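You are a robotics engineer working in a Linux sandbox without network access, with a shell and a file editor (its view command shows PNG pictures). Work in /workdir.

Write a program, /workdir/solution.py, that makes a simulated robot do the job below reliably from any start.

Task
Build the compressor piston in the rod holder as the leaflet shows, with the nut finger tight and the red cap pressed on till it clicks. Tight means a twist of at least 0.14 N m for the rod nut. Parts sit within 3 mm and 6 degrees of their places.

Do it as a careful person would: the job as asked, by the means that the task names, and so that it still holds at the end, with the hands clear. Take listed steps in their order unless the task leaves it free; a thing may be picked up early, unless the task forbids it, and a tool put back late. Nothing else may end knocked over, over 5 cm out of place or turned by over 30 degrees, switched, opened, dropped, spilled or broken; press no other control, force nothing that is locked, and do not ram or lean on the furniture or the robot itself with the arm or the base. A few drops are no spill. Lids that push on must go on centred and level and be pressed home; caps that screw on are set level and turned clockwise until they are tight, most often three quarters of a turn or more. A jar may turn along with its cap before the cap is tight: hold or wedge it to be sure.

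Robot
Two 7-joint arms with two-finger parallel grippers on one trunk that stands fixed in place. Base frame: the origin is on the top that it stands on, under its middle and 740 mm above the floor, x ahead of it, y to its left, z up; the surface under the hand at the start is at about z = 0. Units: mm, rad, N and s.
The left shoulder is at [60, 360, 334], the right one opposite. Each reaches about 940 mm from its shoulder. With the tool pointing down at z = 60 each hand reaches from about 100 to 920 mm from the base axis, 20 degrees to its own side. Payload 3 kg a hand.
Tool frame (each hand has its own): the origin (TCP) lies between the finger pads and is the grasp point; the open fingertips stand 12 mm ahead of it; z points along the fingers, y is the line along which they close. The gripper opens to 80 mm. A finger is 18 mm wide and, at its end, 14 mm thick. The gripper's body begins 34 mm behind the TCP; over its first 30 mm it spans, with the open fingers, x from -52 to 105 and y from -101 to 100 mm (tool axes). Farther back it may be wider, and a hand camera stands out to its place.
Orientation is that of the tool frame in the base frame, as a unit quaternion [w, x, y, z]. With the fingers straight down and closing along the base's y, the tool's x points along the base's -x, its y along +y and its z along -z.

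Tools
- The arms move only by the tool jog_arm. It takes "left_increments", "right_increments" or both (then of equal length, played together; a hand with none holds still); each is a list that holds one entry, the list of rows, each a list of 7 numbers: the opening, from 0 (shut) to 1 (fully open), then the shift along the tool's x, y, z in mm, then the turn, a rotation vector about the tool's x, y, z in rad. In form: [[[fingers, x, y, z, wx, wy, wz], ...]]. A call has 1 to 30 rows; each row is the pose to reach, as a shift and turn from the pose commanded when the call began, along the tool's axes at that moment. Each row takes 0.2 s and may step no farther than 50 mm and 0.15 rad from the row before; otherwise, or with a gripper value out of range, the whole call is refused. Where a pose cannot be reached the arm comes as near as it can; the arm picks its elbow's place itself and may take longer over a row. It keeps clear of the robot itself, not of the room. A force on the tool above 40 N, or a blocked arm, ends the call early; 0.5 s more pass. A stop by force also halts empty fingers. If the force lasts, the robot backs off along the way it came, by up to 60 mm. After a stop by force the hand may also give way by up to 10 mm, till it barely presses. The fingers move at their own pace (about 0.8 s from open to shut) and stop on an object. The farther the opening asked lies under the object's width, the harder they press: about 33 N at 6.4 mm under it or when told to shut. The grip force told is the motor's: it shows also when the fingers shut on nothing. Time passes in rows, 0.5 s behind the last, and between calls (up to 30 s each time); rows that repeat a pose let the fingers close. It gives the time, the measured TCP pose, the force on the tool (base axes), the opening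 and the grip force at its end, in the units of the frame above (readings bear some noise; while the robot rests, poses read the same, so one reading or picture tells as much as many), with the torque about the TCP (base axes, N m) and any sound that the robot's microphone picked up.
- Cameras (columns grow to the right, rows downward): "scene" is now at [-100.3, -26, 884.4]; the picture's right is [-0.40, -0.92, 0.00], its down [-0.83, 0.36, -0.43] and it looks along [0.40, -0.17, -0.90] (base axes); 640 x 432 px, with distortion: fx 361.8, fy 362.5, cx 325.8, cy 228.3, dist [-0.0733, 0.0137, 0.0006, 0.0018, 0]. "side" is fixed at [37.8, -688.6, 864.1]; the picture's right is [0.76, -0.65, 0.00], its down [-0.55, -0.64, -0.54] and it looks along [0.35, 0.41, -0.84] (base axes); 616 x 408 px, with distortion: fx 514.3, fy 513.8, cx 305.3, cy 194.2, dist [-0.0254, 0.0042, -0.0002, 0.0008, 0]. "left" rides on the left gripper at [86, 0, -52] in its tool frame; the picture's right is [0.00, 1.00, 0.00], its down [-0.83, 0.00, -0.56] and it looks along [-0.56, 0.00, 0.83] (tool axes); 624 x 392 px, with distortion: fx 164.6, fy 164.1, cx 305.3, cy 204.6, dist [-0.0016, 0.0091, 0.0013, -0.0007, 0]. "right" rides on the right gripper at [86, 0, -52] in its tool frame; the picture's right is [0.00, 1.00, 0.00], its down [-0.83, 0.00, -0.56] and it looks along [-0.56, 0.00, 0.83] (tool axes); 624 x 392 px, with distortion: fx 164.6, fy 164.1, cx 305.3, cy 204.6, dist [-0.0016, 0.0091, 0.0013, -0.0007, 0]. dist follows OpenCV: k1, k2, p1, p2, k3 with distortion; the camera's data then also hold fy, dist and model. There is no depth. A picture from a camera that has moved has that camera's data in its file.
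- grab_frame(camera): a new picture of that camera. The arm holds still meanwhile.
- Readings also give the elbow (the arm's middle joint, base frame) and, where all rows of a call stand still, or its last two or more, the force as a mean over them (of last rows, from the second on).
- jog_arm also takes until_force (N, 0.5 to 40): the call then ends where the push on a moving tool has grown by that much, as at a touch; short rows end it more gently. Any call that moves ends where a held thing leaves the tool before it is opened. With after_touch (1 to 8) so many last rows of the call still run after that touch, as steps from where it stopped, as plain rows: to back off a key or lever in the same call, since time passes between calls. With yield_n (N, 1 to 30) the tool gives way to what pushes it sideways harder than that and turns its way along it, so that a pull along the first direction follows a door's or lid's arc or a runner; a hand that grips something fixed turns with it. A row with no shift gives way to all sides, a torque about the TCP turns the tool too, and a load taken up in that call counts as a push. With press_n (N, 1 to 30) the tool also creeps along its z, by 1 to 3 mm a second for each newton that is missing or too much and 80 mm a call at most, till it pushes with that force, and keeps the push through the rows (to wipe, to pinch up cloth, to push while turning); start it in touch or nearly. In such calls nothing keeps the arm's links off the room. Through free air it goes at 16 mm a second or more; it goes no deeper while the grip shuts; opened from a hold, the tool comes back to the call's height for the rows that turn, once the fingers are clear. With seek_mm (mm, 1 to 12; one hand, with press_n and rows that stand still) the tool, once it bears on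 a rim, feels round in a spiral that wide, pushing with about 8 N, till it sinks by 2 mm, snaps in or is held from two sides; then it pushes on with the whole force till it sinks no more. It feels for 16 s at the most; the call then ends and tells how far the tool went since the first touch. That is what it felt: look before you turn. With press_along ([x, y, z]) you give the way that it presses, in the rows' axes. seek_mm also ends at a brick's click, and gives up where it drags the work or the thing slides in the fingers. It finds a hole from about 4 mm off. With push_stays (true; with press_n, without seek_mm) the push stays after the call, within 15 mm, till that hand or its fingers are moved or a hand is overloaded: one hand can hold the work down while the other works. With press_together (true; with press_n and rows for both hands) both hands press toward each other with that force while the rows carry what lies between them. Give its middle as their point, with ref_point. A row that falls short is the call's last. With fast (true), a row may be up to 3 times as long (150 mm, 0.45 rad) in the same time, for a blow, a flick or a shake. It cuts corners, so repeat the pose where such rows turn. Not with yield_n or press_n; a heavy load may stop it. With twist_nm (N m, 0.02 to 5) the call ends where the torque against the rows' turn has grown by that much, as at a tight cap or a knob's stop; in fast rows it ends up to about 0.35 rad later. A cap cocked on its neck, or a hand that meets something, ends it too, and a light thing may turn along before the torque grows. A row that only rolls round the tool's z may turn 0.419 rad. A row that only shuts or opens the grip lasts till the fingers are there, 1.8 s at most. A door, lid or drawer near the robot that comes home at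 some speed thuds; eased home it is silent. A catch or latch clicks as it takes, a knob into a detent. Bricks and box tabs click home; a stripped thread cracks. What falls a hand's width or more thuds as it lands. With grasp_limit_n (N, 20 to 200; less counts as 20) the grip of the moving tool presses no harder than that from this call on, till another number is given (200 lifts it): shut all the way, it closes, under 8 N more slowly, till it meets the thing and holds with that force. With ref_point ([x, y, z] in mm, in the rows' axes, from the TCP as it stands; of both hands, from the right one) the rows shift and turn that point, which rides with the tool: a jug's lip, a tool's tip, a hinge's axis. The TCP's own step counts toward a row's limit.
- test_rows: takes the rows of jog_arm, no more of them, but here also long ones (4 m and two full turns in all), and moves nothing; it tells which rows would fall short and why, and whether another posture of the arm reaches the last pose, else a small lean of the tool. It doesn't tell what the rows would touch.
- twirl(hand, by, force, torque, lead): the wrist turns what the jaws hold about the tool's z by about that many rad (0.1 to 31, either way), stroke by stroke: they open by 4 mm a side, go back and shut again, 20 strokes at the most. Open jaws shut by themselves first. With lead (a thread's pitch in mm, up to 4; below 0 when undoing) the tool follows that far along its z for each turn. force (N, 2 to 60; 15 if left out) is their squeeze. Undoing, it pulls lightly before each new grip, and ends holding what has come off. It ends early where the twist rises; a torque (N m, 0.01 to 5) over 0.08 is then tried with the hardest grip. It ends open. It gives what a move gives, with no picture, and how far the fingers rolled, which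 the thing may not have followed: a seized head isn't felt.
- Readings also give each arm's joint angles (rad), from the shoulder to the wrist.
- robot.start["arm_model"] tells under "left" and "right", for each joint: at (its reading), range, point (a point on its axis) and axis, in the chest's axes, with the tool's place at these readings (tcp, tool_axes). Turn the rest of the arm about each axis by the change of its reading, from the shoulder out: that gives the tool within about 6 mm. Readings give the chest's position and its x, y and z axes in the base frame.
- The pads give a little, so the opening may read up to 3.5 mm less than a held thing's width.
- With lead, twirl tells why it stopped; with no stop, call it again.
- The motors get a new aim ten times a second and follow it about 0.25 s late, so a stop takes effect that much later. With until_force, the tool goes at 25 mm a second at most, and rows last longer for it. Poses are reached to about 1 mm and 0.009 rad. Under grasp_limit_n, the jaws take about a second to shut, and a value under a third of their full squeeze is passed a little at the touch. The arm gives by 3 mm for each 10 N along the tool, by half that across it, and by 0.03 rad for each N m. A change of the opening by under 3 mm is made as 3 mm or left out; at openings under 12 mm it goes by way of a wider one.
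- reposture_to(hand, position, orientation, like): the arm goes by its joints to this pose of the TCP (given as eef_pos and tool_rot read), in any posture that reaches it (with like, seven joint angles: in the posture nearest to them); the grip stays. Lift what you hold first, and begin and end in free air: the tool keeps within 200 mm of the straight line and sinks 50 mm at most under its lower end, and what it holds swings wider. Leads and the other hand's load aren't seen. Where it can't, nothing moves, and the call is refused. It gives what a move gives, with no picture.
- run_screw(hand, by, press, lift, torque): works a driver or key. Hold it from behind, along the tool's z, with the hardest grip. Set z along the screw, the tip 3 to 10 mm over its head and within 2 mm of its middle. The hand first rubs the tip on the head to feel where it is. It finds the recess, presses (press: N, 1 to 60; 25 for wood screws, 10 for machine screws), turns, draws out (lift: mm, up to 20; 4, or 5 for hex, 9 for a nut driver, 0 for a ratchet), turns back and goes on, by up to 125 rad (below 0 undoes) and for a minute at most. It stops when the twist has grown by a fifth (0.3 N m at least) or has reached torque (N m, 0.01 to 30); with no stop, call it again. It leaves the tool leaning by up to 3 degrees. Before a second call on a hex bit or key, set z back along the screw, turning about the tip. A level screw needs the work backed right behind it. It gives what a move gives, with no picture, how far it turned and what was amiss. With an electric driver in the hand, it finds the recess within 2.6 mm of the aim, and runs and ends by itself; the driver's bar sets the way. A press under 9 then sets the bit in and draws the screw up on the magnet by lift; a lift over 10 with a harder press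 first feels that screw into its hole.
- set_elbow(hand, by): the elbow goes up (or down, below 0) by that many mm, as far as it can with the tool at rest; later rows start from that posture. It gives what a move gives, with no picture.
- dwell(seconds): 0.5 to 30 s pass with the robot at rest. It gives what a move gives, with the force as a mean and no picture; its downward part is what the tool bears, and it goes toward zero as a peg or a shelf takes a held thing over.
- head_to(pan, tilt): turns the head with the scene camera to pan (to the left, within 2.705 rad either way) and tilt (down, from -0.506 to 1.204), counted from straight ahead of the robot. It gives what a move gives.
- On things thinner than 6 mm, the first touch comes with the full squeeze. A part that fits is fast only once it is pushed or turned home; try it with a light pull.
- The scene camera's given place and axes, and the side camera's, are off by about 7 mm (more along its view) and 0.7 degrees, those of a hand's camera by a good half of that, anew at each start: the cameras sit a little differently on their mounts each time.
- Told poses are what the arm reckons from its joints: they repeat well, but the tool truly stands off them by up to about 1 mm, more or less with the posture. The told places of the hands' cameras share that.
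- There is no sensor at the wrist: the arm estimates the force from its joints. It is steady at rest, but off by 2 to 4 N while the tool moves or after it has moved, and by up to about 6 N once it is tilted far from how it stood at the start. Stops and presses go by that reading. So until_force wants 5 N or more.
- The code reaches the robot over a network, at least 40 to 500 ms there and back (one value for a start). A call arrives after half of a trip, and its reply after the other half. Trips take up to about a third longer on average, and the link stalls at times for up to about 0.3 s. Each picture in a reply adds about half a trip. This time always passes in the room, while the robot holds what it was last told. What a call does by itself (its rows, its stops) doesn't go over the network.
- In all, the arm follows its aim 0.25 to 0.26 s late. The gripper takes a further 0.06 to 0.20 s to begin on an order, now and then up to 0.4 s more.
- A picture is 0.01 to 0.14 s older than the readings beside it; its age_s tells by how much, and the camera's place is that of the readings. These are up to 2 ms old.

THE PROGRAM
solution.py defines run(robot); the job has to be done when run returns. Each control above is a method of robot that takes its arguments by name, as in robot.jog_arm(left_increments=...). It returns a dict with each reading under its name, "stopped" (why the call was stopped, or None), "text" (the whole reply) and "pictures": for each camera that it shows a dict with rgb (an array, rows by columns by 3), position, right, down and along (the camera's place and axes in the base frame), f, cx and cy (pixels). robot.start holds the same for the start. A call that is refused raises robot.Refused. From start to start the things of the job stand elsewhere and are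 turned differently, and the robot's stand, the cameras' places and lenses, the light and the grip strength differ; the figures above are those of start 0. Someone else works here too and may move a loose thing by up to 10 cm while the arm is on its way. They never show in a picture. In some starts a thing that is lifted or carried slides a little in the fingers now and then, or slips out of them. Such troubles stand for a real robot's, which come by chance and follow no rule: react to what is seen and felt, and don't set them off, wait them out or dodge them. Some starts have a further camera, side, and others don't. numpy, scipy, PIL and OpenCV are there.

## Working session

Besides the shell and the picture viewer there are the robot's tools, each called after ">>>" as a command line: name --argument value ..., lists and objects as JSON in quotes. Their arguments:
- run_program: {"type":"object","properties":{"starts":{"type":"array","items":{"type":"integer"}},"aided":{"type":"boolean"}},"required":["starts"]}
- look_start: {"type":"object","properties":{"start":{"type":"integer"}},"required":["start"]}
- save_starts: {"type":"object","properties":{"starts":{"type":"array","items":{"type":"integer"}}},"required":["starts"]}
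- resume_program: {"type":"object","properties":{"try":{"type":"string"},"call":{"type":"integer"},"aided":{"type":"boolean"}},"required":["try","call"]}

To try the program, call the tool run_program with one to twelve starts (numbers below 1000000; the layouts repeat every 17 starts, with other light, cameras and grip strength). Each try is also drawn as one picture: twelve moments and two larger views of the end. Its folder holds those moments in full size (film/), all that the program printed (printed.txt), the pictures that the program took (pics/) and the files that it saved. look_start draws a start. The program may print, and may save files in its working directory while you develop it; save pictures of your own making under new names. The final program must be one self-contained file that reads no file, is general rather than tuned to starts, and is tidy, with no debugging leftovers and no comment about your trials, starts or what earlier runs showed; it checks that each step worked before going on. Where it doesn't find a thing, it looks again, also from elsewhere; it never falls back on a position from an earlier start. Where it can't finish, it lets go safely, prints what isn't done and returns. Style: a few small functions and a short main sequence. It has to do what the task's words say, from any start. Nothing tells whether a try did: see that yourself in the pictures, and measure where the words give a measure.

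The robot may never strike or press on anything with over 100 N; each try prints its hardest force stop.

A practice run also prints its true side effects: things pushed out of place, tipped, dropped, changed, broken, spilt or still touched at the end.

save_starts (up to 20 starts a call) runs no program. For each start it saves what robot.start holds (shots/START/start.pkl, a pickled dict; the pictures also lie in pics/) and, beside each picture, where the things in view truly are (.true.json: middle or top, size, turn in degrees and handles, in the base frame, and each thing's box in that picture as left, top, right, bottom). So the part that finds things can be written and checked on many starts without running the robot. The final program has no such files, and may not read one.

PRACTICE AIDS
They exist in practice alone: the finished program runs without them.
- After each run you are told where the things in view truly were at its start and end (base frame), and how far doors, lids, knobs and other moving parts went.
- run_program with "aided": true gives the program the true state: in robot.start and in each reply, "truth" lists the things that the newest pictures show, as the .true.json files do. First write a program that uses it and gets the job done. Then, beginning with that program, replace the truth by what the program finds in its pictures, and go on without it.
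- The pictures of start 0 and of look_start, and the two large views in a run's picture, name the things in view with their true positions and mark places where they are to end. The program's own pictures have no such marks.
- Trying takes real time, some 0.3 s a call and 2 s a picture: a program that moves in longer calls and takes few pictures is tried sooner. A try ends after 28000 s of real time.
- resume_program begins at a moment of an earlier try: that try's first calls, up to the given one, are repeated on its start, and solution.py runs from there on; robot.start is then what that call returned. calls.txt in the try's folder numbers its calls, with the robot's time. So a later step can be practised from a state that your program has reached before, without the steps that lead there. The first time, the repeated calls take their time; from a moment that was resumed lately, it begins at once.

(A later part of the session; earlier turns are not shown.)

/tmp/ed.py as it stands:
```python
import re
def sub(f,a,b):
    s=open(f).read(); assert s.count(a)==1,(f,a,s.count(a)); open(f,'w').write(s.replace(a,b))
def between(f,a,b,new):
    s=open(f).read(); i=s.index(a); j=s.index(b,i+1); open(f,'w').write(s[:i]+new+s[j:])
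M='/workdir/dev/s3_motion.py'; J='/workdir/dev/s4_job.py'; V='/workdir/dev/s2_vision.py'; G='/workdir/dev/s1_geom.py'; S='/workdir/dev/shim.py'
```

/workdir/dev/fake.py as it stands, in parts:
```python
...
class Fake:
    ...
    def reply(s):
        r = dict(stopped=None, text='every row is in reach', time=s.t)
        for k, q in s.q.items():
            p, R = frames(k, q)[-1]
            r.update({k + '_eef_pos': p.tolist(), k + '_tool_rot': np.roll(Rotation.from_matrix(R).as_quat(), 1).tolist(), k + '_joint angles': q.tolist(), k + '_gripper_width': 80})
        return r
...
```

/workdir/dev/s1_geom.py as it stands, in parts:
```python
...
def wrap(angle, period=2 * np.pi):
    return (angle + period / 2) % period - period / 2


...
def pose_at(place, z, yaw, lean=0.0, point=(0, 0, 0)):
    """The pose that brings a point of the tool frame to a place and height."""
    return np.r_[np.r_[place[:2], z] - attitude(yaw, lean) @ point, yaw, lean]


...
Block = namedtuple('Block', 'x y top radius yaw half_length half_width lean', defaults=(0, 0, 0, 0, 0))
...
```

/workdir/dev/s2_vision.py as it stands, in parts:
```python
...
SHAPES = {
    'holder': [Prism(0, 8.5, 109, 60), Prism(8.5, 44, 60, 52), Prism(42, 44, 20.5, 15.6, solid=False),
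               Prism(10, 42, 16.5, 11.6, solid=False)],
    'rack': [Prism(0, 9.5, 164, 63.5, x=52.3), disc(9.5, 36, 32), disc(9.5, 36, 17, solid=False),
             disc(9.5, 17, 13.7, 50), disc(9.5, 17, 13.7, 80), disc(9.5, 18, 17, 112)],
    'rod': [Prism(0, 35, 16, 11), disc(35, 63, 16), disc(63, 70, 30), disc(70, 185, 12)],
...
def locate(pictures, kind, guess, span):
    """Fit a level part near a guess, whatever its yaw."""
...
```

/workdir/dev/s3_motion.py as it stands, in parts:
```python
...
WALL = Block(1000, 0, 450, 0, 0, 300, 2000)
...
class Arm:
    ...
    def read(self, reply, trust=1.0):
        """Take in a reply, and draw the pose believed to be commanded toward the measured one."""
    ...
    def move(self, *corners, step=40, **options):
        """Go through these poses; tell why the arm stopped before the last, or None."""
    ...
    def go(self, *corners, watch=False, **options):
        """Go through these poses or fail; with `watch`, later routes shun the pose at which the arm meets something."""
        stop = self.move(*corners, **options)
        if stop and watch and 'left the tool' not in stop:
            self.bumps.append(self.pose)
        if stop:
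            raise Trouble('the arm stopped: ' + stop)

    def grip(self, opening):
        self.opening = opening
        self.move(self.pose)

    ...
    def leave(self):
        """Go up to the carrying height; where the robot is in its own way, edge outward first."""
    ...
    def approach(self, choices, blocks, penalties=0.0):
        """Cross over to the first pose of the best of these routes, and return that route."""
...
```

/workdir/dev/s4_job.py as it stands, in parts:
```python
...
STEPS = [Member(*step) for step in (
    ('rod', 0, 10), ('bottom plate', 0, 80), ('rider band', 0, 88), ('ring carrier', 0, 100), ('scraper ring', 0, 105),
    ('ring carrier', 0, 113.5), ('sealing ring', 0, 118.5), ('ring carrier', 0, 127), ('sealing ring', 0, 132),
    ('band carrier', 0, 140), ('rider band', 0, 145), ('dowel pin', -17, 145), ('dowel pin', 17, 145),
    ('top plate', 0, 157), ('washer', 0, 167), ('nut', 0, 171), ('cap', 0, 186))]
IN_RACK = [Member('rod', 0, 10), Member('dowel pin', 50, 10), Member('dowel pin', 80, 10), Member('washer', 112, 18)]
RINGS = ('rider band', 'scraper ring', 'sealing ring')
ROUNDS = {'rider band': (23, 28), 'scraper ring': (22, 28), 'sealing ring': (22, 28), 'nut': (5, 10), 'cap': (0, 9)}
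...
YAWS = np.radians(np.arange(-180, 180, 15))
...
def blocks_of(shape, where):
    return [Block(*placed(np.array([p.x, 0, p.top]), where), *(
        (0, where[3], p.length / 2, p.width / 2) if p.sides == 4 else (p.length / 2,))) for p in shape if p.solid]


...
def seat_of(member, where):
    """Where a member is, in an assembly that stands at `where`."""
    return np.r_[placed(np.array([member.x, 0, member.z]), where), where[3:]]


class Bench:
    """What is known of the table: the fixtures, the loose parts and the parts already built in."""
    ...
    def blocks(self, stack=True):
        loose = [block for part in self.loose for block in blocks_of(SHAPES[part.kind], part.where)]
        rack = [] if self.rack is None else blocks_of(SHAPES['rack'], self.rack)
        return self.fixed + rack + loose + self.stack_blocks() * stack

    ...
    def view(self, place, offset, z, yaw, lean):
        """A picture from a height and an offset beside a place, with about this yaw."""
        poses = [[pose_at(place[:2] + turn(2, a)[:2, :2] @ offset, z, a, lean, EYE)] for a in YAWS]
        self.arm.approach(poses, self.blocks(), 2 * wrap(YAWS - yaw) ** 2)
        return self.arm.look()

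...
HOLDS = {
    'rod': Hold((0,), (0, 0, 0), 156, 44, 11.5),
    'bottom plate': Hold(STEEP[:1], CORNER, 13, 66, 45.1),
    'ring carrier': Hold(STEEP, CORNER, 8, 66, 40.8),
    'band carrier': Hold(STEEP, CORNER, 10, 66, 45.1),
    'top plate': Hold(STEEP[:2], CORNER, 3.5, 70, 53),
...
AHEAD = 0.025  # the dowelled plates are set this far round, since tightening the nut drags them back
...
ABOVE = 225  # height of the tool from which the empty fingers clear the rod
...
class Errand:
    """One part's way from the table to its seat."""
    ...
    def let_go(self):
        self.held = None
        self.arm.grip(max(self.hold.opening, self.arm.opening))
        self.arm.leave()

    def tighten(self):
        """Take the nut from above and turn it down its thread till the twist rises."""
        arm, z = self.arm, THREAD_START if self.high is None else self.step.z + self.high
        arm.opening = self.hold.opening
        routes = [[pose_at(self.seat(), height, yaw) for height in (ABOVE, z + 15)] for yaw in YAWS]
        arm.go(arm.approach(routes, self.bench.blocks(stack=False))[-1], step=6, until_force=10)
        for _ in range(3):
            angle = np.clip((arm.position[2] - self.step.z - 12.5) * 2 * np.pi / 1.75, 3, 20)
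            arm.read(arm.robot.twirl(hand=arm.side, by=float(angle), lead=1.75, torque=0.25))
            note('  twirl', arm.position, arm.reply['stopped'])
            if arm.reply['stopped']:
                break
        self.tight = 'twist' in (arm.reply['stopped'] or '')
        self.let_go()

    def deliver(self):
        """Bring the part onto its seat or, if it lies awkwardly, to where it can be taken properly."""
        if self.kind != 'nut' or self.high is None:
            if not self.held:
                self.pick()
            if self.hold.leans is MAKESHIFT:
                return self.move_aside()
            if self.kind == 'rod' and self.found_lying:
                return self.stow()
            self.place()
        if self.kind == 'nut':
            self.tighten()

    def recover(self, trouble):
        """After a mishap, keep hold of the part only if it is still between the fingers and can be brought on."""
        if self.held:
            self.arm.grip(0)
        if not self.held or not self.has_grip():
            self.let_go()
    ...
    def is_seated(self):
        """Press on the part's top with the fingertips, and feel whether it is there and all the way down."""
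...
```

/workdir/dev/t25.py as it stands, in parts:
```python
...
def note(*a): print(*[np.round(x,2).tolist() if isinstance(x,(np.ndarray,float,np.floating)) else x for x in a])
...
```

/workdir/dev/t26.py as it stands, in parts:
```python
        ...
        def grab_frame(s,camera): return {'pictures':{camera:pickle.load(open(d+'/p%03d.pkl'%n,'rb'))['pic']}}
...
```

```bash
cd /workdir/runs/065_start1019; tail -90 calls.txt | tr '\n' ';'; ls pics | grep png | sort -n | tail -14 | tr '\n' ' '; grep -h "twirl l\|twirl r" ../059*/log.txt | cut -c1-520
```

```text
449 780.3 s grab_frame;450 782.4 s jog_arm;451 782.6 s test_rows;452 785.6 s jog_arm;453 785.7 s grab_frame;454 787.7 s jog_arm;455 790.9 s jog_arm;456 794.0 s jog_arm;457 794.9 s jog_arm;458 796.1 s jog_arm;459 796.3 s test_rows;460 798.5 s jog_arm;461 802.0 s jog_arm;462 804.2 s jog_arm;463 805.3 s jog_arm;464 805.5 s test_rows;465 809.2 s jog_arm;466 812.6 s jog_arm;467 812.6 s grab_frame;468 815.1 s jog_arm;469 815.3 s test_rows;470 818.2 s jog_arm;471 819.2 s jog_arm;472 822.1 s jog_arm;473 822.1 s grab_frame;474 823.2 s jog_arm;475 824.4 s jog_arm;476 826.1 s jog_arm;477 828.5 s jog_arm;478 828.7 s test_rows;479 832.9 s jog_arm;480 832.9 s grab_frame;481 835.0 s jog_arm;482 839.5 s jog_arm;483 840.5 s jog_arm;484 841.6 s jog_arm;485 841.9 s test_rows;486 845.3 s jog_arm;487 847.2 s jog_arm;488 909.9 s twirl;489 987.3 s twirl;490 988.2 s jog_arm;491 989.4 s jog_arm;492 989.6 s test_rows;493 989.6 s test_rows;494 989.7 s test_rows;495 989.7 s test_rows;496 989.8 s test_rows;497 989.9 s test_rows;498 993.6 s jog_arm;499 997.4 s jog_arm;500 1000.5 s jog_arm;501 1002.4 s jog_arm;502 1003.5 s jog_arm;503 1003.8 s test_rows;504 1007.6 s jog_arm;505 1011.3 s jog_arm;506 1013.6 s jog_arm;507 1078.0 s twirl;508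 1078.9 s jog_arm;509 1080.1 s jog_arm;510 1080.2 s test_rows;511 1083.4 s jog_arm;512 1086.6 s jog_arm;513 1089.8 s jog_arm;514 1091.2 s jog_arm;515 1092.3 s jog_arm;516 1092.8 s test_rows;517 1095.5 s jog_arm;518 1095.6 s grab_frame;519 1096.6 s jog_arm;520 1099.5 s jog_arm;521 1099.6 s grab_frame;522 1100.6 s jog_arm;523 1102.0 s jog_arm;524 1103.7 s jog_arm;525 1105.7 s jog_arm;526 1105.9 s test_rows;527 1107.6 s jog_arm;528 1107.7 s grab_frame;529 1109.7 s jog_arm;530 1113.7 s jog_arm;531 1115.5 s jog_arm;532 1116.5 s jog_arm;533 1117.6 s jog_arm;534 1117.8 s test_rows;535 1120.0 s jog_arm;536 1124.9 s jog_arm;537 1125.8 s jog_arm;538 1127.0 s jog_arm;453_left.png 466_left.png 469_left.png 476_left.png 491_left.png 494_left.png 498_left.png 502_left.png 517_left.png 523_left.png 530_left.png 571_left.png 574_left.png 581_left.png 466 twirl l build_in/deliver/tighten t 912.8 p [359.2, 220.8, 192.0] w 32.8 F [0.3, -0.8, -1.1] q [1.05, -0.53, -0.73, 2.9, -0.54, 0.73, -3.64] {'by': 20.0, 'lead': 1.75, 'torque': 0.25} fingers rolled: 19.897 | strokes: 7 
467 twirl l build_in/deliver/tighten t 990.0 p [359.4, 220.6, 186.1] w 29.5 F [-0.7, -0.3, -0.6] q [0.79, -0.44, -0.42, 2.92, -0.31, 0.64, -2.44] {'by': 20.0, 'lead': 1.75, 'torque': 0.25} fingers rolled: 18.012 | strokes: 8 | stopped: the twist at the wrist rose to the torque asked for STOP the twist at the wrist rose to the torque asked for
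489 twirl l build_in/deliver/tighten t 1048.3 p [358.4, -179.0, 193.5] w 30.7 F [1.2, 0.5, -0.4] q [0.15, 0.64, 1.02, 1.91, -0.66, 0.97, -3.51] {'by': 20.0, 'lead': 1.75, 'torque': 0.25} fingers rolled: 17.802 | strokes: 7 
490 twirl l build_in/deliver/tighten t 1108.4 p [359.6, -177.9, 190.2] w 30.3 F [0.3, -0.5, -1.4] q [0.13, 0.66, 1.05, 1.92, -0.7, 0.97, -3.49] {'by': 20.0, 'lead': 1.75, 'torque': 0.25} fingers rolled: 15.708 | strokes: 6 
491 twirl l build_in/deliver/tighten t 1142.8 p [360.1, -178.8, 189.8] w 29.2 F [1.3, -0.5, -1.2] q [0.47, 0.45, 0.64, 1.95, -0.36, 0.85, -1.21] {'by': 20.0, 'lead': 1.75, 'torque': 0.25} fingers rolled: 4.555 | strokes: 4 | stopped: the twist at the wrist rose to the torque asked for STOP the twist at the wrist rose to the torque asked for
459 twirl l build_in/deliver/tighten t 934.2 p [358.5, -178.8, 192.9] w 34.3 F [1.2, 0.6, 1.2] q [0.17, 0.62, 1.0, 1.92, -0.64, 0.96, -3.42] {'by': 20.0, 'lead': 1.75, 'torque': 0.25} fingers rolled: 17.977 | strokes: 7 
460 twirl l build_in/deliver/tighten t 1002.5 p [359.4, -178.8, 189.5] w 34.1 F [-0.2, 1.1, -0.8] q [0.14, 0.65, 1.03, 1.92, -0.69, 0.96, -3.4] {'by': 20.0, 'lead': 1.75, 'torque': 0.25} fingers rolled: 18.85 | strokes: 7 
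461 twirl l build_in/deliver/tighten t 1025.3 p [359.8, -179.2, 190.0] w 33.4 F [1.1, 0.8, 0.7] q [0.46, 0.46, 0.66, 1.94, -0.38, 0.86, -1.33] {'by': 20.0, 'lead': 1.75, 'torque': 0.25} fingers rolled: 1.518 | strokes: 3 | stopped: the twist at the wrist rose to the torque asked for STOP the twist at the wrist rose to the torque asked for
624 twirl r build_in/deliver/tighten t 1260.7 p [360.2, -181.1, 192.9] w 29.7 F [-0.5, 2.2, 0.1] q [-0.2, -0.48, 0.82, 2.83, 0.55, 0.74, 2.07] {'by': 20.0, 'lead': 1.75, 'torque': 0.25} fingers rolled: 18.151 | strokes: 7 
625 twirl r build_in/deliver/tighten t 1330.7 p [361.0, -182.0, 189.0] w 29.7 F [-0.6, 2.9, 0.4] q [-0.2, -0.46, 0.82, 2.83, 0.55, 0.72, 2.07] {'by': 20.0, 'lead': 1.75, 'torque': 0.25} fingers rolled: 18.85 | strokes: 7 
626 twirl r build_in/deliver/tighten t 1373.1 p [360.6, -179.7, 187.6] w 29.7 F [-0.3, 2.7, 0.8] q [0.28, -0.35, 0.29, 2.85, 0.17, 0.65, -0.32] {'by': 19.75, 'lead': 1.75, 'torque': 0.25} fingers rolled: 3.211 | strokes: 5 | stopped: the twist at the wrist rose to the torque asked for STOP the twist at the wrist rose to the torque asked for
```

```bash
cd /workdir; cp solution.py dev/old/v44_solution.py; cat > solution.py <<'E'
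import numpy as np
def run(robot):
    print([l for l in robot.start['text'].split('\n') if not l.startswith(('right','chest','head'))])
    r=robot.grab_frame(camera='left')
    for t in r.get('truth') or []:
        if t['name'] in ('piston rod','top plate','rod washer','rod nut','band carrier'): print(t)
E
```

```text
(no output)
```

>>> resume_program --try "065_start1019" --call 489 --aided true

```text
start 1019: the program ran to its end; ended at 987 s after 1 calls; force stops 0; side effects: none; picture: runs/066_start1019/film.png
truly, at the start (base frame, mm): piston rod middle [513.0, 340.0, 103.0], turned -99.0 degrees; bottom plate middle [368.0, 343.0, 10.0], turned -70.0 degrees; rider band middle [145.0, -30.0, 6.0], turned -65.0 degrees; ring carrier middle [226.0, 244.0, 7.0], turned -105.0 degrees; scraper ring middle [389.0, 12.0, 4.0], turned -97.0 degrees; ring carrier middle [276.0, 393.0, 7.0], turned -121.0 degrees; sealing ring middle [263.0, 97.0, 4.0], turned -61.0 degrees; sealing ring middle [176.0, 92.0, 4.0], turned -85.0 degrees; band carrier middle [405.0, 427.0, 9.0], turned -97.0 degrees; rider band middle [337.0, -96.0, 6.0], turned -107.0 degrees; dowel pin middle [505.0, 290.0, 21.0], turned -99.0 degrees; dowel pin middle [501.0, 261.0, 21.0], turned -99.0 degrees; top plate middle [330.0, 538.0, 5.0], turned -80.0 degrees; rod washer middle [495.0, 229.0, 20.0], turned -99.0 degrees; rod nut middle [305.0, 167.0, 6.0], turned -79.0 degrees; thread cap middle [363.0, 97.0, 7.0], turned -82.0 degrees
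truly, at the end (base frame, mm): piston rod middle [360.0, 220.0, 103.0], turned -91.0 degrees; bottom plate middle [360.0, 220.0, 90.0], turned -103.0 degrees; rider band middle [360.0, 220.0, 151.0], turned -41.0 degrees; ring carrier middle [360.0, 219.0, 107.0], turned -34.0 degrees; scraper ring middle [360.0, 219.0, 109.0], turned -10.0 degrees; ring carrier middle [360.0, 220.0, 120.0], turned -173.0 degrees; sealing ring middle [360.0, 220.0, 122.0], turned -35.0 degrees; ring carrier middle [360.0, 220.0, 133.0], turned -142.0 degrees; sealing ring middle [360.0, 220.0, 136.0], turned -44.0 degrees; band carrier middle [360.0, 220.0, 149.0], turned -94.0 degrees; rider band middle [360.0, 220.0, 94.0], turned -51.0 degrees; dowel pin middle [359.0, 203.0, 155.0], turned 124.0 degrees; top plate middle [360.0, 220.0, 162.0], turned -94.0 degrees; rod washer middle [361.0, 219.0, 169.0], turned -163.0 degrees; rod nut middle [360.0, 220.0, 177.0], turned 2.0 degrees; thread cap middle [363.0, 97.0, 7.0], turned -82.0 degrees
['time: 987.3', 'left_eef_pos: [360.1, 221.0, 183.3]', 'left_tool_rot: [0.006, 0.892, -0.452, -0.001]', 'left_ft_force: [2.5, -3.1, 1.8]', 'left_mean force: [2.56, -3.15, 1.78]', 'left_ft_torque: [0.34, 0.25, 0.1]', 'left_gripper_width: 30.1', 'left_grip_force: 0.1', 'left_joint angles: [1.014, -0.478, -0.691, 2.904, -0.468, 0.675, -3.321]', 'left_elbow: [56.8, 464.0, 643.9]', 'fingers rolled: 18.151', 'strokes: 8', 'stopped: it turns too hard, or the strokes slip, at about 0.21 N m']
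{'name': 'piston rod', 'centre': [360.0, 220.0, 103.0], 'size': [30.0, 30.0, 185.0], 'yaw': -91.0, 'tilt': 0, 'foot_top_z': [10.0, 195.0]}
{'name': 'band carrier', 'centre': [360.0, 220.0, 149.0], 'size': [54.0, 54.0, 17.0], 'yaw': -94.0, 'tilt': 0, 'foot_top_z': [140.0, 157.0]}
{'name': 'top plate', 'centre': [360.0, 220.0, 162.0], 'size': [54.0, 54.0, 10.0], 'yaw': -94.0, 'tilt': 0, 'foot_top_z': [157.0, 167.0]}
{'name': 'rod washer', 'centre': [361.0, 219.0, 169.0], 'size': [24.0, 24.0, 4.0], 'yaw': -163.0, 'tilt': 0, 'foot_top_z': [167.0, 171.0]}
{'name': 'rod nut', 'centre': [360.0, 220.0, 177.0], 'size': [19.0, 22.0, 12.0], 'yaw': 2.0, 'tilt': 0, 'foot_top_z': [171.0, 183.0]}
```

>>> resume_program --try "065_start1019" --call 507 --aided true

```text
start 1019: the program ran to its end; ended at 1078 s after 1 calls; force stops 0; side effects: none; picture: runs/067_start1019/film.png
truly, at the start (base frame, mm): piston rod middle [513.0, 340.0, 103.0], turned -99.0 degrees; bottom plate middle [368.0, 343.0, 10.0], turned -70.0 degrees; rider band middle [145.0, -30.0, 6.0], turned -65.0 degrees; ring carrier middle [226.0, 244.0, 7.0], turned -105.0 degrees; scraper ring middle [389.0, 12.0, 4.0], turned -97.0 degrees; ring carrier middle [276.0, 393.0, 7.0], turned -121.0 degrees; sealing ring middle [263.0, 97.0, 4.0], turned -61.0 degrees; sealing ring middle [176.0, 92.0, 4.0], turned -85.0 degrees; band carrier middle [405.0, 427.0, 9.0], turned -97.0 degrees; rider band middle [337.0, -96.0, 6.0], turned -107.0 degrees; dowel pin middle [505.0, 290.0, 21.0], turned -99.0 degrees; dowel pin middle [501.0, 261.0, 21.0], turned -99.0 degrees; top plate middle [330.0, 538.0, 5.0], turned -80.0 degrees; rod washer middle [495.0, 229.0, 20.0], turned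 -99.0 degrees; rod nut middle [305.0, 167.0, 6.0], turned -79.0 degrees; thread cap middle [363.0, 97.0, 7.0], turned -82.0 degrees
truly, at the end (base frame, mm): piston rod middle [360.0, 220.0, 103.0], turned -89.0 degrees; bottom plate middle [360.0, 220.0, 90.0], turned -102.0 degrees; rider band middle [360.0, 220.0, 151.0], turned -39.0 degrees; ring carrier middle [360.0, 220.0, 107.0], turned -34.0 degrees; scraper ring middle [360.0, 220.0, 109.0], turned -6.0 degrees; ring carrier middle [360.0, 220.0, 120.0], turned -174.0 degrees; sealing ring middle [360.0, 220.0, 122.0], turned -30.0 degrees; ring carrier middle [360.0, 220.0, 133.0], turned -143.0 degrees; sealing ring middle [360.0, 220.0, 136.0], turned -38.0 degrees; band carrier middle [360.0, 220.0, 149.0], turned -96.0 degrees; rider band middle [359.0, 220.0, 94.0], turned -45.0 degrees; dowel pin middle [358.0, 204.0, 155.0], turned 122.0 degrees; dowel pin middle [361.0, 236.0, 155.0], turned -86.0 degrees; top plate middle [360.0, 220.0, 162.0], turned -96.0 degrees; rod washer middle [360.0, 220.0, 169.0], turned -166.0 degrees; rod nut middle [360.0, 220.0, 177.0], turned -6.0 degrees
['time: 1078.0', 'left_eef_pos: [360.4, 220.5, 186.3]', 'left_tool_rot: [0.0, 0.98, 0.199, -0.001]', 'left_ft_force: [0.7, -1.4, 1.8]', 'left_mean force: [0.74, -1.43, 1.87]', 'left_ft_torque: [0.23, -0.09, 0.05]', 'left_gripper_width: 32.5', 'left_grip_force: 0.1', 'left_joint angles: [0.543, -0.405, -0.129, 2.92, -0.084, 0.627, -2.246]', 'left_elbow: [22.8, 395.0, 656.9]', 'fingers rolled: 10.559', 'strokes: 8', 'stopped: the twist at the wrist rose to the torque asked for']
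{'name': 'piston rod', 'centre': [360.0, 220.0, 103.0], 'size': [30.0, 30.0, 185.0], 'yaw': -89.0, 'tilt': 0, 'foot_top_z': [10.0, 195.0]}
{'name': 'band carrier', 'centre': [360.0, 220.0, 149.0], 'size': [54.0, 54.0, 17.0], 'yaw': -96.0, 'tilt': 0, 'foot_top_z': [140.0, 157.0]}
{'name': 'top plate', 'centre': [360.0, 220.0, 162.0], 'size': [54.0, 54.0, 10.0], 'yaw': -96.0, 'tilt': 0, 'foot_top_z': [157.0, 167.0]}
{'name': 'rod washer', 'centre': [360.0, 220.0, 169.0], 'size': [24.0, 24.0, 4.0], 'yaw': -166.0, 'tilt': 0, 'foot_top_z': [167.0, 171.0]}
{'name': 'rod nut', 'centre': [360.0, 220.0, 177.0], 'size': [19.0, 22.0, 12.0], 'yaw': -6.0, 'tilt': 0, 'foot_top_z': [171.0, 183.0]}
```

```bash
cd /workdir; python - <<'E'
exec(open('/tmp/ed.py').read())
sub(J,"""        self.tight = 'twist' in (arm.reply['stopped'] or '')
        self.let_go()
""","""        tight = 'twist' in (arm.reply['stopped'] or '')
        self.let_go()
        self.tight = tight and not self.square_up()

    def square_up(self):
        \"\"\"If tightening has dragged the dowelled plates round, turn them back; tell whether that was needed.\"\"\"
        arm, bench, seat = self.arm, self.bench, seat_of(TOP_PLATE, self.arm.holder)
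        found = locate([bench.view(seat, (0, 0), 260, arm.pose[3], 0)], TOP_PLATE.kind, seat, 8)
        error = wrap(found.where[3] - seat[3], np.pi)
        note('  square', np.degrees(error), found.where - seat, found.share)
        if found.share < 0.25 or abs(error) < 0.06:
            return False
        arm.opening = opening = HOLDS[TOP_PLATE.kind].opening
        routes = [[pose_at(seat, z, yaw) for z in (ABOVE, seat[2] + 14.5)] for yaw in YAWS]
        arm.go(arm.approach(routes, bench.blocks(stack=False))[-1], step=6, until_force=10)
        arm.grip(0)
        arm.move(*np.linspace(arm.pose, arm.pose + [0, 0, 0, AHEAD - error, 0], 9)[1:], twist_nm=1.0)
        arm.grip(opening)
        arm.leave()
        return True
""")
sub(J,"""RINGS = (""","""TOP_PLATE = next(step for step in STEPS if step.kind == 'top plate')
RINGS = (""")
E
dev/mk; cat >> solution.py <<'E'

def _run(robot):
    arms = [Arm(robot, 'left'), Arm(robot, 'right')]; b = Bench(arms, 220); b.arm = arm = arms[0]
    b.stack = arm.holder = np.array([360, 220.5, 0, -np.pi / 2, 0]); b.built = STEPS[:15]
    b.fixed = [WALL, Block(590, -30, 270, 0, -np.pi/2, 215, 105, 0.46)] + blocks_of(SHAPES['holder'], b.stack)
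    e = Errand(b, STEPS[15]); e.offered = True; arm.opening = 36
    def tr(tag):
        T = robot.grab_frame(camera='left').get('truth') or []
        print(tag, [(t['name'], t['yaw']) for t in T if t['name'] in ('piston rod','top plate','rod washer','rod nut','band carrier')])
    e.let_go(); tr('before')
    print(e.square_up()); tr('squared')
    for k in range(3):
        if e.is_seated(): break
        e.deliver(); tr('tightened %s' % e.tight)
E
```

```text
1455 solution.py
```

>>> resume_program --try "065_start1019" --call 507 --aided true

```text
start 1019: the program ran to its end; ended at 1277 s after 93 calls; force stops 0; side effects: none; picture: runs/068_start1019/film.png
truly, at the start (base frame, mm): piston rod middle [513.0, 340.0, 103.0], turned -99.0 degrees; bottom plate middle [368.0, 343.0, 10.0], turned -70.0 degrees; rider band middle [145.0, -30.0, 6.0], turned -65.0 degrees; ring carrier middle [226.0, 244.0, 7.0], turned -105.0 degrees; scraper ring middle [389.0, 12.0, 4.0], turned -97.0 degrees; ring carrier middle [276.0, 393.0, 7.0], turned -121.0 degrees; sealing ring middle [263.0, 97.0, 4.0], turned -61.0 degrees; sealing ring middle [176.0, 92.0, 4.0], turned -85.0 degrees; band carrier middle [405.0, 427.0, 9.0], turned -97.0 degrees; rider band middle [337.0, -96.0, 6.0], turned -107.0 degrees; dowel pin middle [505.0, 290.0, 21.0], turned -99.0 degrees; dowel pin middle [501.0, 261.0, 21.0], turned -99.0 degrees; top plate middle [330.0, 538.0, 5.0], turned -80.0 degrees; rod washer middle [495.0, 229.0, 20.0], turned -99.0 degrees; rod nut middle [305.0, 167.0, 6.0], turned -79.0 degrees; thread cap middle [363.0, 97.0, 7.0], turned -82.0 degrees
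truly, at the end (base frame, mm): piston rod middle [360.0, 220.0, 103.0], turned -88.0 degrees; bottom plate middle [360.0, 220.0, 90.0], turned -100.0 degrees; rider band middle [360.0, 220.0, 151.0], turned -31.0 degrees; ring carrier middle [360.0, 220.0, 107.0], turned -32.0 degrees; scraper ring middle [360.0, 220.0, 109.0], turned -2.0 degrees; ring carrier middle [360.0, 220.0, 120.0], turned -171.0 degrees; sealing ring middle [360.0, 220.0, 122.0], turned -26.0 degrees; ring carrier middle [360.0, 220.0, 133.0], turned -138.0 degrees; sealing ring middle [360.0, 220.0, 136.0], turned -31.0 degrees; band carrier middle [360.0, 220.0, 149.0], turned -90.0 degrees; rider band middle [360.0, 220.0, 94.0], turned -42.0 degrees; dowel pin middle [360.0, 203.0, 155.0], turned 128.0 degrees; top plate middle [360.0, 220.0, 162.0], turned -90.0 degrees; rod washer middle [361.0, 219.0, 169.0], turned -161.0 degrees; rod nut middle [360.0, 220.0, 177.0], turned -9.0 degrees; thread cap middle [363.0, 97.0, 7.0], turned -82.0 degrees
before [('piston rod', -89.0), ('band carrier', -96.0), ('top plate', -96.0), ('rod washer', -166.0), ('rod nut', -6.0)]
True
squared [('piston rod', -88.0), ('band carrier', -91.0), ('top plate', -92.0), ('rod washer', -162.0), ('rod nut', -2.0)]
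tightened False [('piston rod', -88.0), ('band carrier', -91.0), ('top plate', -91.0), ('rod washer', -162.0), ('rod nut', -9.0)]
tightened False [('piston rod', -88.0), ('band carrier', -90.0), ('top plate', -90.0), ('rod washer', -161.0), ('rod nut', -9.0)]
tightened False [('piston rod', -88.0), ('band carrier', -90.0), ('top plate', -90.0), ('rod washer', -161.0), ('rod nut', -9.0)]
robot time 1276.8 calls 93 cpu 4
```

```bash
cd /workdir; cut -c1-330 runs/068*/log.txt
```

```text
1 jog_arm l let_go/grip t 1078.9 p [360.4, 220.5, 186.2] w 36.4 F [0.8, -1.4, 1.9] q [0.54, -0.4, -0.13, 2.92, -0.08, 0.63, -2.25]   
2 jog_arm l let_go/leave t 1080.1 p [360.1, 220.7, 255.1] w 36.4 F [1.7, -2.9, -0.6] q [0.54, -0.59, -0.12, 2.85, -0.08, 0.88, -2.24]   
3 PIC tr
5 jog_arm l square_up/view/approach/go t 1082.6 p [298.5, 159.9, 208.1] w 36.4 F [0.7, -1.0, 2.1] q [0.61, -0.55, 0.11, 2.96, 0.09, 0.73, -1.72]   
6 PIC square_up/view/look
  square -5.17 [-3.04, -1.37, 0.0, -0.09, 0.0] 0.36
7 jog_arm l square_up/approach/leave t 1084.1 p [299.2, 159.9, 254.9] w 70.5 F [0.2, -1.7, 3.5] q [0.61, -0.66, 0.09, 2.9, 0.08, 0.91, -1.72]   
8 test_rows {} left hand would fall short: row 15, 16 (row 15: joint 2, 7 at its end (1 is at the shoulder); short by 1.0 mm and 0.244 rad; another posture of the arm reaches the last pose)
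9 test_rows {} left hand would fall short: row 15, 16 (row 15: joint 2, 7 at its end (1 is at the shoulder); short by 2.0 mm and 0.209 rad; another posture of the arm reaches the last pose)
10 test_rows {} left hand would fall short: row 15, 16 (row 15: joint 2, 7 at its end (1 is at the shoulder); short by 1.0 mm and 0.262 rad; another posture of the arm reaches the last pose)
11 test_rows {} left hand would fall short: row 15, 16, 17, 18, 19 (row 15: joint 2, 7 at its end (1 is at the shoulder); short by 3.0 mm and 0.297 rad; another posture of the arm reaches the last pose)
13 jog_arm l square_up/approach/go t 1086.3 p [359.7, 220.7, 225.8] w 70.5 F [0.6, -1.9, 1.6] q [0.43, -0.52, 0.0, 2.89, 0.0, 0.77, -1.66]   
14 jog_arm l square_up/go t 1089.2 p [360.4, 220.5, 171.8] w 70.5 F [1.2, -1.9, 3.4] q [0.43, -0.35, 0.0, 2.93, 0.0, 0.56, -1.66] {'until_force': 10}  
15 jog_arm l square_up/grip t 1090.6 p [360.3, 220.5, 171.8] w 53.1 F [1.2, -1.6, 3.4] q [0.43, -0.35, 0.0, 2.93, 0.0, 0.56, -1.66]   
16 jog_arm l square_up t 1093.0 p [359.7, 220.0, 171.6] w 53.1 F [1.4, -2.2, 2.3] q [0.42, -0.35, 0.03, 2.93, 0.01, 0.56, -1.56] {'twist_nm': 1.0}  
17 jog_arm l square_up/grip t 1093.9 p [359.8, 220.0, 171.6] w 70.0 F [1.6, -2.2, 2.4] q [0.41, -0.35, 0.03, 2.93, 0.01, 0.56, -1.55]   
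18 jog_arm l square_up/leave t 1095.3 p [359.7, 221.0, 254.9] w 70.0 F [3.0, -1.8, 1.9] q [0.39, -0.59, 0.04, 2.85, 0.03, 0.88, -1.57]   
19 PIC tr
21 jog_arm l is_seated/approach/go t 1100.1 p [361.0, 219.6, 254.4] w 15.3 F [2.7, -5.5, 0.5] q [0.02, -0.09, 0.44, 2.36, -0.02, 1.58, -0.08]   
22 jog_arm l is_seated/touch_down t 1103.3 p [361.5, 220.1, 201.5] w 15.3 F [2.3, -4.3, 2.3] q [0.02, 0.02, 0.44, 2.4, -0.04, 1.44, -0.04] {'until_force': 8}  
23 jog_arm l is_seated/touch_down t 1105.2 p [362.0, 219.9, 198.3] w 15.3 F [2.7, -3.2, 3.4] q [0.02, 0.02, 0.44, 2.4, -0.05, 1.44, -0.03] {'until_force': 8}  
  pat 0.34 stopped in row 7 (left hand): the force on the tool changed by as much as was asked; the commanded pose now lies on the row's line, as far along as the tool got 
24 jog_arm l is_seated/leave t 1106.4 p [361.5, 220.1, 254.8] w 15.3 F [2.0, -3.8, -0.8] q [0.03, -0.09, 0.43, 2.36, -0.02, 1.58, -0.08]   
26 jog_arm l deliver/tighten/approach/go t 1110.0 p [360.4, 220.1, 354.4] w 36.3 F [2.6, -2.5, 1.9] q [-0.17, -0.65, 0.39, 2.56, 0.48, 1.44, 0.77]   
27 jog_arm l deliver/tighten/approach/go t 1113.3 p [359.4, 220.4, 224.9] w 36.3 F [0.8, -2.4, 1.6] q [-0.4, -0.78, 0.93, 2.84, 0.74, 0.98, 1.72]   
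28 jog_arm l deliver/tighten/go t 1115.6 p [359.9, 220.3, 186.3] w 36.3 F [2.6, -1.9, -0.1] q [-0.44, -0.66, 1.02, 2.87, 0.79, 0.82, 1.7] {'until_force': 10}  
29 twirl l deliver/tighten t 1145.9 p [361.0, 220.3, 186.1] w 33.6 F [0.9, -1.0, 0.1] q [-0.13, -0.48, 0.66, 2.9, 0.46, 0.69, 0.3] {'by': 10.05, 'lead': 1.75, 'torque': 0.25} fingers rolled: 1.431 | strokes: 5 | stopped: the twist at the wrist rose to the torque asked for STOP the twist at the wrist rose to the torque asked for
  twirl [361.0, 220.3, 186.1] the twist at the wrist rose to the torque asked for
30 jog_arm l deliver/tighten/let_go/grip t 1146.9 p [361.0, 220.3, 186.1] w 36.6 F [0.9, -1.0, 0.2] q [-0.13, -0.48, 0.66, 2.9, 0.46, 0.69, 0.3]   
31 jog_arm l deliver/tighten/let_go/leave t 1148.0 p [360.1, 220.5, 254.9] w 36.6 F [2.3, -2.4, 2.0] q [-0.1, -0.67, 0.57, 2.83, 0.42, 0.95, 0.3]   
33 jog_arm l deliver/tighten/square_up/view/approach/go t 1151.0 p [442.8, 242.2, 208.8] w 36.6 F [0.6, -2.2, 0.6] q [-0.27, -0.28, 0.6, 2.69, 0.24, 0.7, 0.38]   
34 PIC deliver/tighten/square_up/view/look
  square -4.97 [4.65, -0.86, 0.0, 3.05, 0.0] 0.44
35 jog_arm l deliver/tighten/square_up/approach/leave t 1152.5 p [442.9, 242.8, 255.4] w 69.6 F [1.3, -2.0, 1.6] q [-0.27, -0.4, 0.58, 2.64, 0.28, 0.86, 0.34]   
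37 jog_arm l deliver/tighten/square_up/approach/go t 1157.5 p [359.6, 220.3, 225.2] w 69.6 F [0.9, -0.6, 2.9] q [-0.44, -0.82, 0.97, 2.83, 0.79, 1.01, 1.69]   
38 jog_arm l deliver/tighten/square_up/go t 1160.4 p [360.8, 220.2, 171.0] w 69.6 F [1.7, -3.8, 3.0] q [-0.51, -0.65, 1.12, 2.87, 0.87, 0.8, 1.67] {'until_force': 10}  
39 jog_arm l deliver/tighten/square_up/grip t 1161.9 p [360.6, 220.2, 171.0] w 53.1 F [0.5, -3.0, 3.3] q [-0.51, -0.64, 1.12, 2.87, 0.86, 0.8, 1.66]   
40 jog_arm l deliver/tighten/square_up t 1165.0 p [359.8, 219.9, 171.3] w 53.1 F [0.7, 0.7, 1.7] q [-0.53, -0.68, 1.14, 2.87, 0.89, 0.82, 1.75] {'twist_nm': 1.0}  
41 jog_arm l deliver/tighten/square_up/grip t 1166.0 p [359.8, 220.0, 172.0] w 70.0 F [0.4, -0.1, 1.5] q [-0.53, -0.68, 1.14, 2.87, 0.89, 0.83, 1.76]   
42 jog_arm l deliver/tighten/square_up/leave t 1167.3 p [360.1, 220.6, 255.2] w 70.0 F [2.6, -2.5, 1.7] q [-0.44, -0.88, 0.9, 2.79, 0.74, 1.12, 1.8]   
43 PIC tr
45 jog_arm l is_seated/approach/go t 1170.6 p [360.9, 220.6, 354.8] w 14.8 F [3.7, -2.5, 2.9] q [-0.23, -0.66, 0.39, 2.57, 0.56, 1.46, 0.84]   
46 jog_arm l is_seated/approach/go t 1173.5 p [361.3, 220.3, 255.4] w 14.8 F [3.5, -4.1, 3.1] q [-0.08, -0.12, 0.38, 2.39, 0.23, 1.56, 0.2]   
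47 jog_arm l is_seated/touch_down t 1176.8 p [361.0, 220.9, 201.1] w 14.8 F [2.0, -3.9, 1.9] q [-0.07, -0.01, 0.38, 2.44, 0.21, 1.41, 0.2] {'until_force': 8}  
48 jog_arm l is_seated/touch_down t 1178.5 p [361.5, 220.8, 198.3] w 14.8 F [2.8, -3.7, 2.2] q [-0.07, -0.0, 0.38, 2.44, 0.21, 1.4, 0.2] {'until_force': 8}  
  pat 0.34 stopped in row 6 (left hand): the force on the tool changed by as much as was asked; the commanded pose now lies on the row's line, as far along as the tool got 
49 jog_arm l is_seated/leave t 1179.7 p [361.2, 220.6, 254.8] w 14.8 F [3.4, -2.9, 1.7] q [-0.07, -0.12, 0.37, 2.39, 0.23, 1.56, 0.2]   
51 jog_arm l deliver/tighten/approach/go t 1182.8 p [360.6, 220.3, 354.2] w 35.9 F [2.3, -4.7, 2.7] q [-0.22, -0.72, 0.41, 2.6, 0.56, 1.4, 0.96]   
52 jog_arm l deliver/tighten/approach/go t 1185.8 p [359.5, 220.1, 225.1] w 35.9 F [1.9, -2.1, 1.6] q [-0.41, -0.78, 0.93, 2.83, 0.74, 0.99, 1.72]   
53 jog_arm l deliver/tighten/go t 1188.1 p [360.2, 220.2, 186.6] w 35.9 F [1.0, -3.0, 2.6] q [-0.45, -0.66, 1.03, 2.87, 0.79, 0.84, 1.7] {'until_force': 10}  
54 twirl l deliver/tighten t 1202.7 p [359.8, 220.3, 186.9] w 33.9 F [3.0, -1.9, 0.8] q [-0.33, -0.58, 0.9, 2.88, 0.66, 0.76, 1.25] {'by': 11.13, 'lead': 1.75, 'torque': 0.25} fingers rolled: 1.152 | strokes: 2 | stopped: the twist at the wrist rose to the torque asked for STOP the twist at the wrist rose to the torque asked for
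  twirl [359.8, 220.3, 186.9] the twist at the wrist rose to the torque asked for
55 jog_arm l deliver/tighten/let_go/grip t 1204.2 p [359.8, 220.3, 186.9] w 36.9 F [3.0, -1.9, 0.8] q [-0.33, -0.58, 0.9, 2.88, 0.66, 0.76, 1.25]   
56 jog_arm l deliver/tighten/let_go/leave t 1205.3 p [359.4, 220.0, 255.2] w 36.9 F [1.2, -2.1, 1.9] q [-0.28, -0.76, 0.75, 2.81, 0.58, 1.02, 1.26]   
58 jog_arm l deliver/tighten/square_up/view/approach/go t 1207.5 p [403.6, 294.6, 207.8] w 36.9 F [3.8, -2.6, 2.8] q [-0.43, -0.5, 0.69, 2.83, 0.46, 0.76, 0.9]   
59 PIC deliver/tighten/square_up/view/look
  square -4.94 [3.65, 2.3, 0.0, -0.09, 0.0] 0.41
60 jog_arm l deliver/tighten/square_up/approach/leave t 1209.0 p [403.2, 294.9, 255.3] w 69.9 F [2.0, -2.1, 1.6] q [-0.41, -0.62, 0.62, 2.78, 0.44, 0.93, 0.9]   
62 jog_arm l deliver/tighten/square_up/approach/go t 1212.8 p [360.1, 220.9, 224.9] w 69.9 F [0.9, -3.6, 0.9] q [-0.47, -0.83, 0.99, 2.83, 0.8, 1.03, 1.67]   
63 jog_arm l deliver/tighten/square_up/go t 1215.7 p [360.4, 220.6, 171.6] w 69.9 F [3.3, -2.3, 3.0] q [-0.53, -0.67, 1.14, 2.87, 0.88, 0.82, 1.65] {'until_force': 10}  
64 jog_arm l deliver/tighten/square_up/grip t 1217.4 p [360.1, 220.5, 171.6] w 53.1 F [2.8, -2.7, 2.8] q [-0.53, -0.67, 1.14, 2.87, 0.89, 0.82, 1.65]   
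65 jog_arm l deliver/tighten/square_up t 1219.7 p [359.7, 220.1, 171.3] w 53.1 F [1.9, -1.2, 3.7] q [-0.54, -0.69, 1.16, 2.86, 0.9, 0.83, 1.75] {'twist_nm': 1.0}  
66 jog_arm l deliver/tighten/square_up/grip t 1220.7 p [359.7, 220.1, 171.2] w 70.0 F [2.2, -1.2, 3.4] q [-0.54, -0.69, 1.16, 2.86, 0.9, 0.83, 1.75]   
67 jog_arm l deliver/tighten/square_up/leave t 1222.0 p [359.9, 221.2, 255.5] w 70.0 F [1.5, -1.5, 2.2] q [-0.47, -0.9, 0.92, 2.79, 0.76, 1.14, 1.78]   
68 PIC tr
70 jog_arm l is_seated/approach/go t 1225.3 p [360.6, 221.6, 354.9] w 15.1 F [3.3, -3.6, 2.4] q [-0.23, -0.67, 0.39, 2.57, 0.56, 1.46, 0.84]   
71 jog_arm l is_seated/approach/go t 1228.2 p [361.3, 220.1, 255.3] w 15.1 F [2.5, -4.3, 2.7] q [-0.08, -0.12, 0.38, 2.39, 0.23, 1.56, 0.2]   
72 jog_arm l is_seated/touch_down t 1231.4 p [361.0, 220.2, 200.6] w 15.1 F [2.7, -3.7, 1.5] q [-0.07, -0.01, 0.39, 2.44, 0.21, 1.41, 0.2] {'until_force': 8}  
73 jog_arm l is_seated/touch_down t 1233.4 p [361.7, 220.3, 198.4] w 15.1 F [3.0, -5.0, 2.1] q [-0.07, -0.0, 0.39, 2.44, 0.21, 1.4, 0.2] {'until_force': 8}  
  pat 0.44 stopped in row 7 (left hand): the force on the tool changed by as much as was asked; the commanded pose now lies on the row's line, as far along as the tool got 
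74 jog_arm l is_seated/leave t 1234.6 p [361.0, 221.0, 254.4] w 15.1 F [3.6, -4.6, 2.9] q [-0.07, -0.12, 0.37, 2.4, 0.23, 1.56, 0.2]   
76 jog_arm l deliver/tighten/approach/go t 1237.8 p [361.4, 221.2, 354.7] w 36.1 F [1.9, -3.6, 2.9] q [-0.22, -0.72, 0.41, 2.6, 0.56, 1.4, 0.96]   
77 jog_arm l deliver/tighten/approach/go t 1240.7 p [360.0, 221.0, 225.1] w 36.1 F [1.1, -2.4, 1.2] q [-0.42, -0.78, 0.93, 2.84, 0.75, 0.99, 1.71]   
78 jog_arm l deliver/tighten/go t 1243.0 p [359.7, 220.2, 186.3] w 36.1 F [0.8, -1.1, 1.7] q [-0.45, -0.66, 1.03, 2.87, 0.8, 0.84, 1.7] {'until_force': 10}  
79 twirl l deliver/tighten t 1258.2 p [360.0, 220.0, 186.6] w 33.8 F [-0.6, -1.1, 2.0] q [-0.33, -0.58, 0.9, 2.88, 0.67, 0.76, 1.26] {'by': 10.05, 'lead': 1.75, 'torque': 0.25} fingers rolled: 1.152 | strokes: 2 | stopped: the twist at the wrist rose to the torque asked for STOP the twist at the wrist rose to the torque asked fo
  twirl [360.0, 220.0, 186.6] the twist at the wrist rose to the torque asked for
80 jog_arm l deliver/tighten/let_go/grip t 1259.2 p [360.0, 220.0, 186.5] w 36.8 F [-0.6, -1.1, 2.0] q [-0.33, -0.58, 0.9, 2.88, 0.67, 0.76, 1.26]   
81 jog_arm l deliver/tighten/let_go/leave t 1260.3 p [359.5, 220.0, 254.5] w 36.8 F [0.3, -2.0, 2.3] q [-0.28, -0.76, 0.76, 2.81, 0.6, 1.02, 1.27]   
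83 jog_arm l deliver/tighten/square_up/view/approach/go t 1262.5 p [403.0, 294.8, 208.0] w 36.8 F [1.3, -3.2, 2.8] q [-0.43, -0.5, 0.69, 2.83, 0.46, 0.76, 0.9]   
84 PIC deliver/tighten/square_up/view/look
  square -3.75 [3.88, 2.46, 0.0, -0.07, 0.0] 0.4
85 jog_arm l deliver/tighten/square_up/approach/leave t 1264.0 p [403.0, 294.8, 255.5] w 69.8 F [1.0, -0.9, 1.5] q [-0.41, -0.62, 0.62, 2.78, 0.44, 0.94, 0.9]   
87 jog_arm l deliver/tighten/square_up/approach/go t 1267.8 p [359.6, 220.7, 225.3] w 69.8 F [0.8, -3.6, 1.1] q [-0.47, -0.83, 0.99, 2.83, 0.8, 1.03, 1.67]   
88 jog_arm l deliver/tighten/square_up/go t 1270.7 p [360.7, 220.2, 171.9] w 69.8 F [0.3, -3.7, 4.1] q [-0.53, -0.67, 1.14, 2.86, 0.89, 0.82, 1.65] {'until_force': 10}  
89 jog_arm l deliver/tighten/square_up/grip t 1272.1 p [360.5, 220.1, 171.8] w 53.1 F [0.5, -3.4, 3.8] q [-0.53, -0.67, 1.14, 2.86, 0.89, 0.82, 1.65]   
90 jog_arm l deliver/tighten/square_up t 1274.5 p [360.0, 220.3, 171.8] w 53.1 F [0.4, -1.6, 6.4] q [-0.54, -0.69, 1.15, 2.87, 0.9, 0.83, 1.73] {'twist_nm': 1.0}  
91 jog_arm l deliver/tighten/square_up/grip t 1275.4 p [359.6, 220.4, 170.8] w 70.0 F [1.8, -1.0, 2.9] q [-0.54, -0.69, 1.16, 2.87, 0.9, 0.83, 1.73]   
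92 jog_arm l deliver/tighten/square_up/leave t 1276.8 p [359.2, 220.7, 255.1] w 70.0 F [1.3, -2.2, 2.6] q [-0.46, -0.9, 0.92, 2.79, 0.76, 1.14, 1.77]   
93 PIC tr
```

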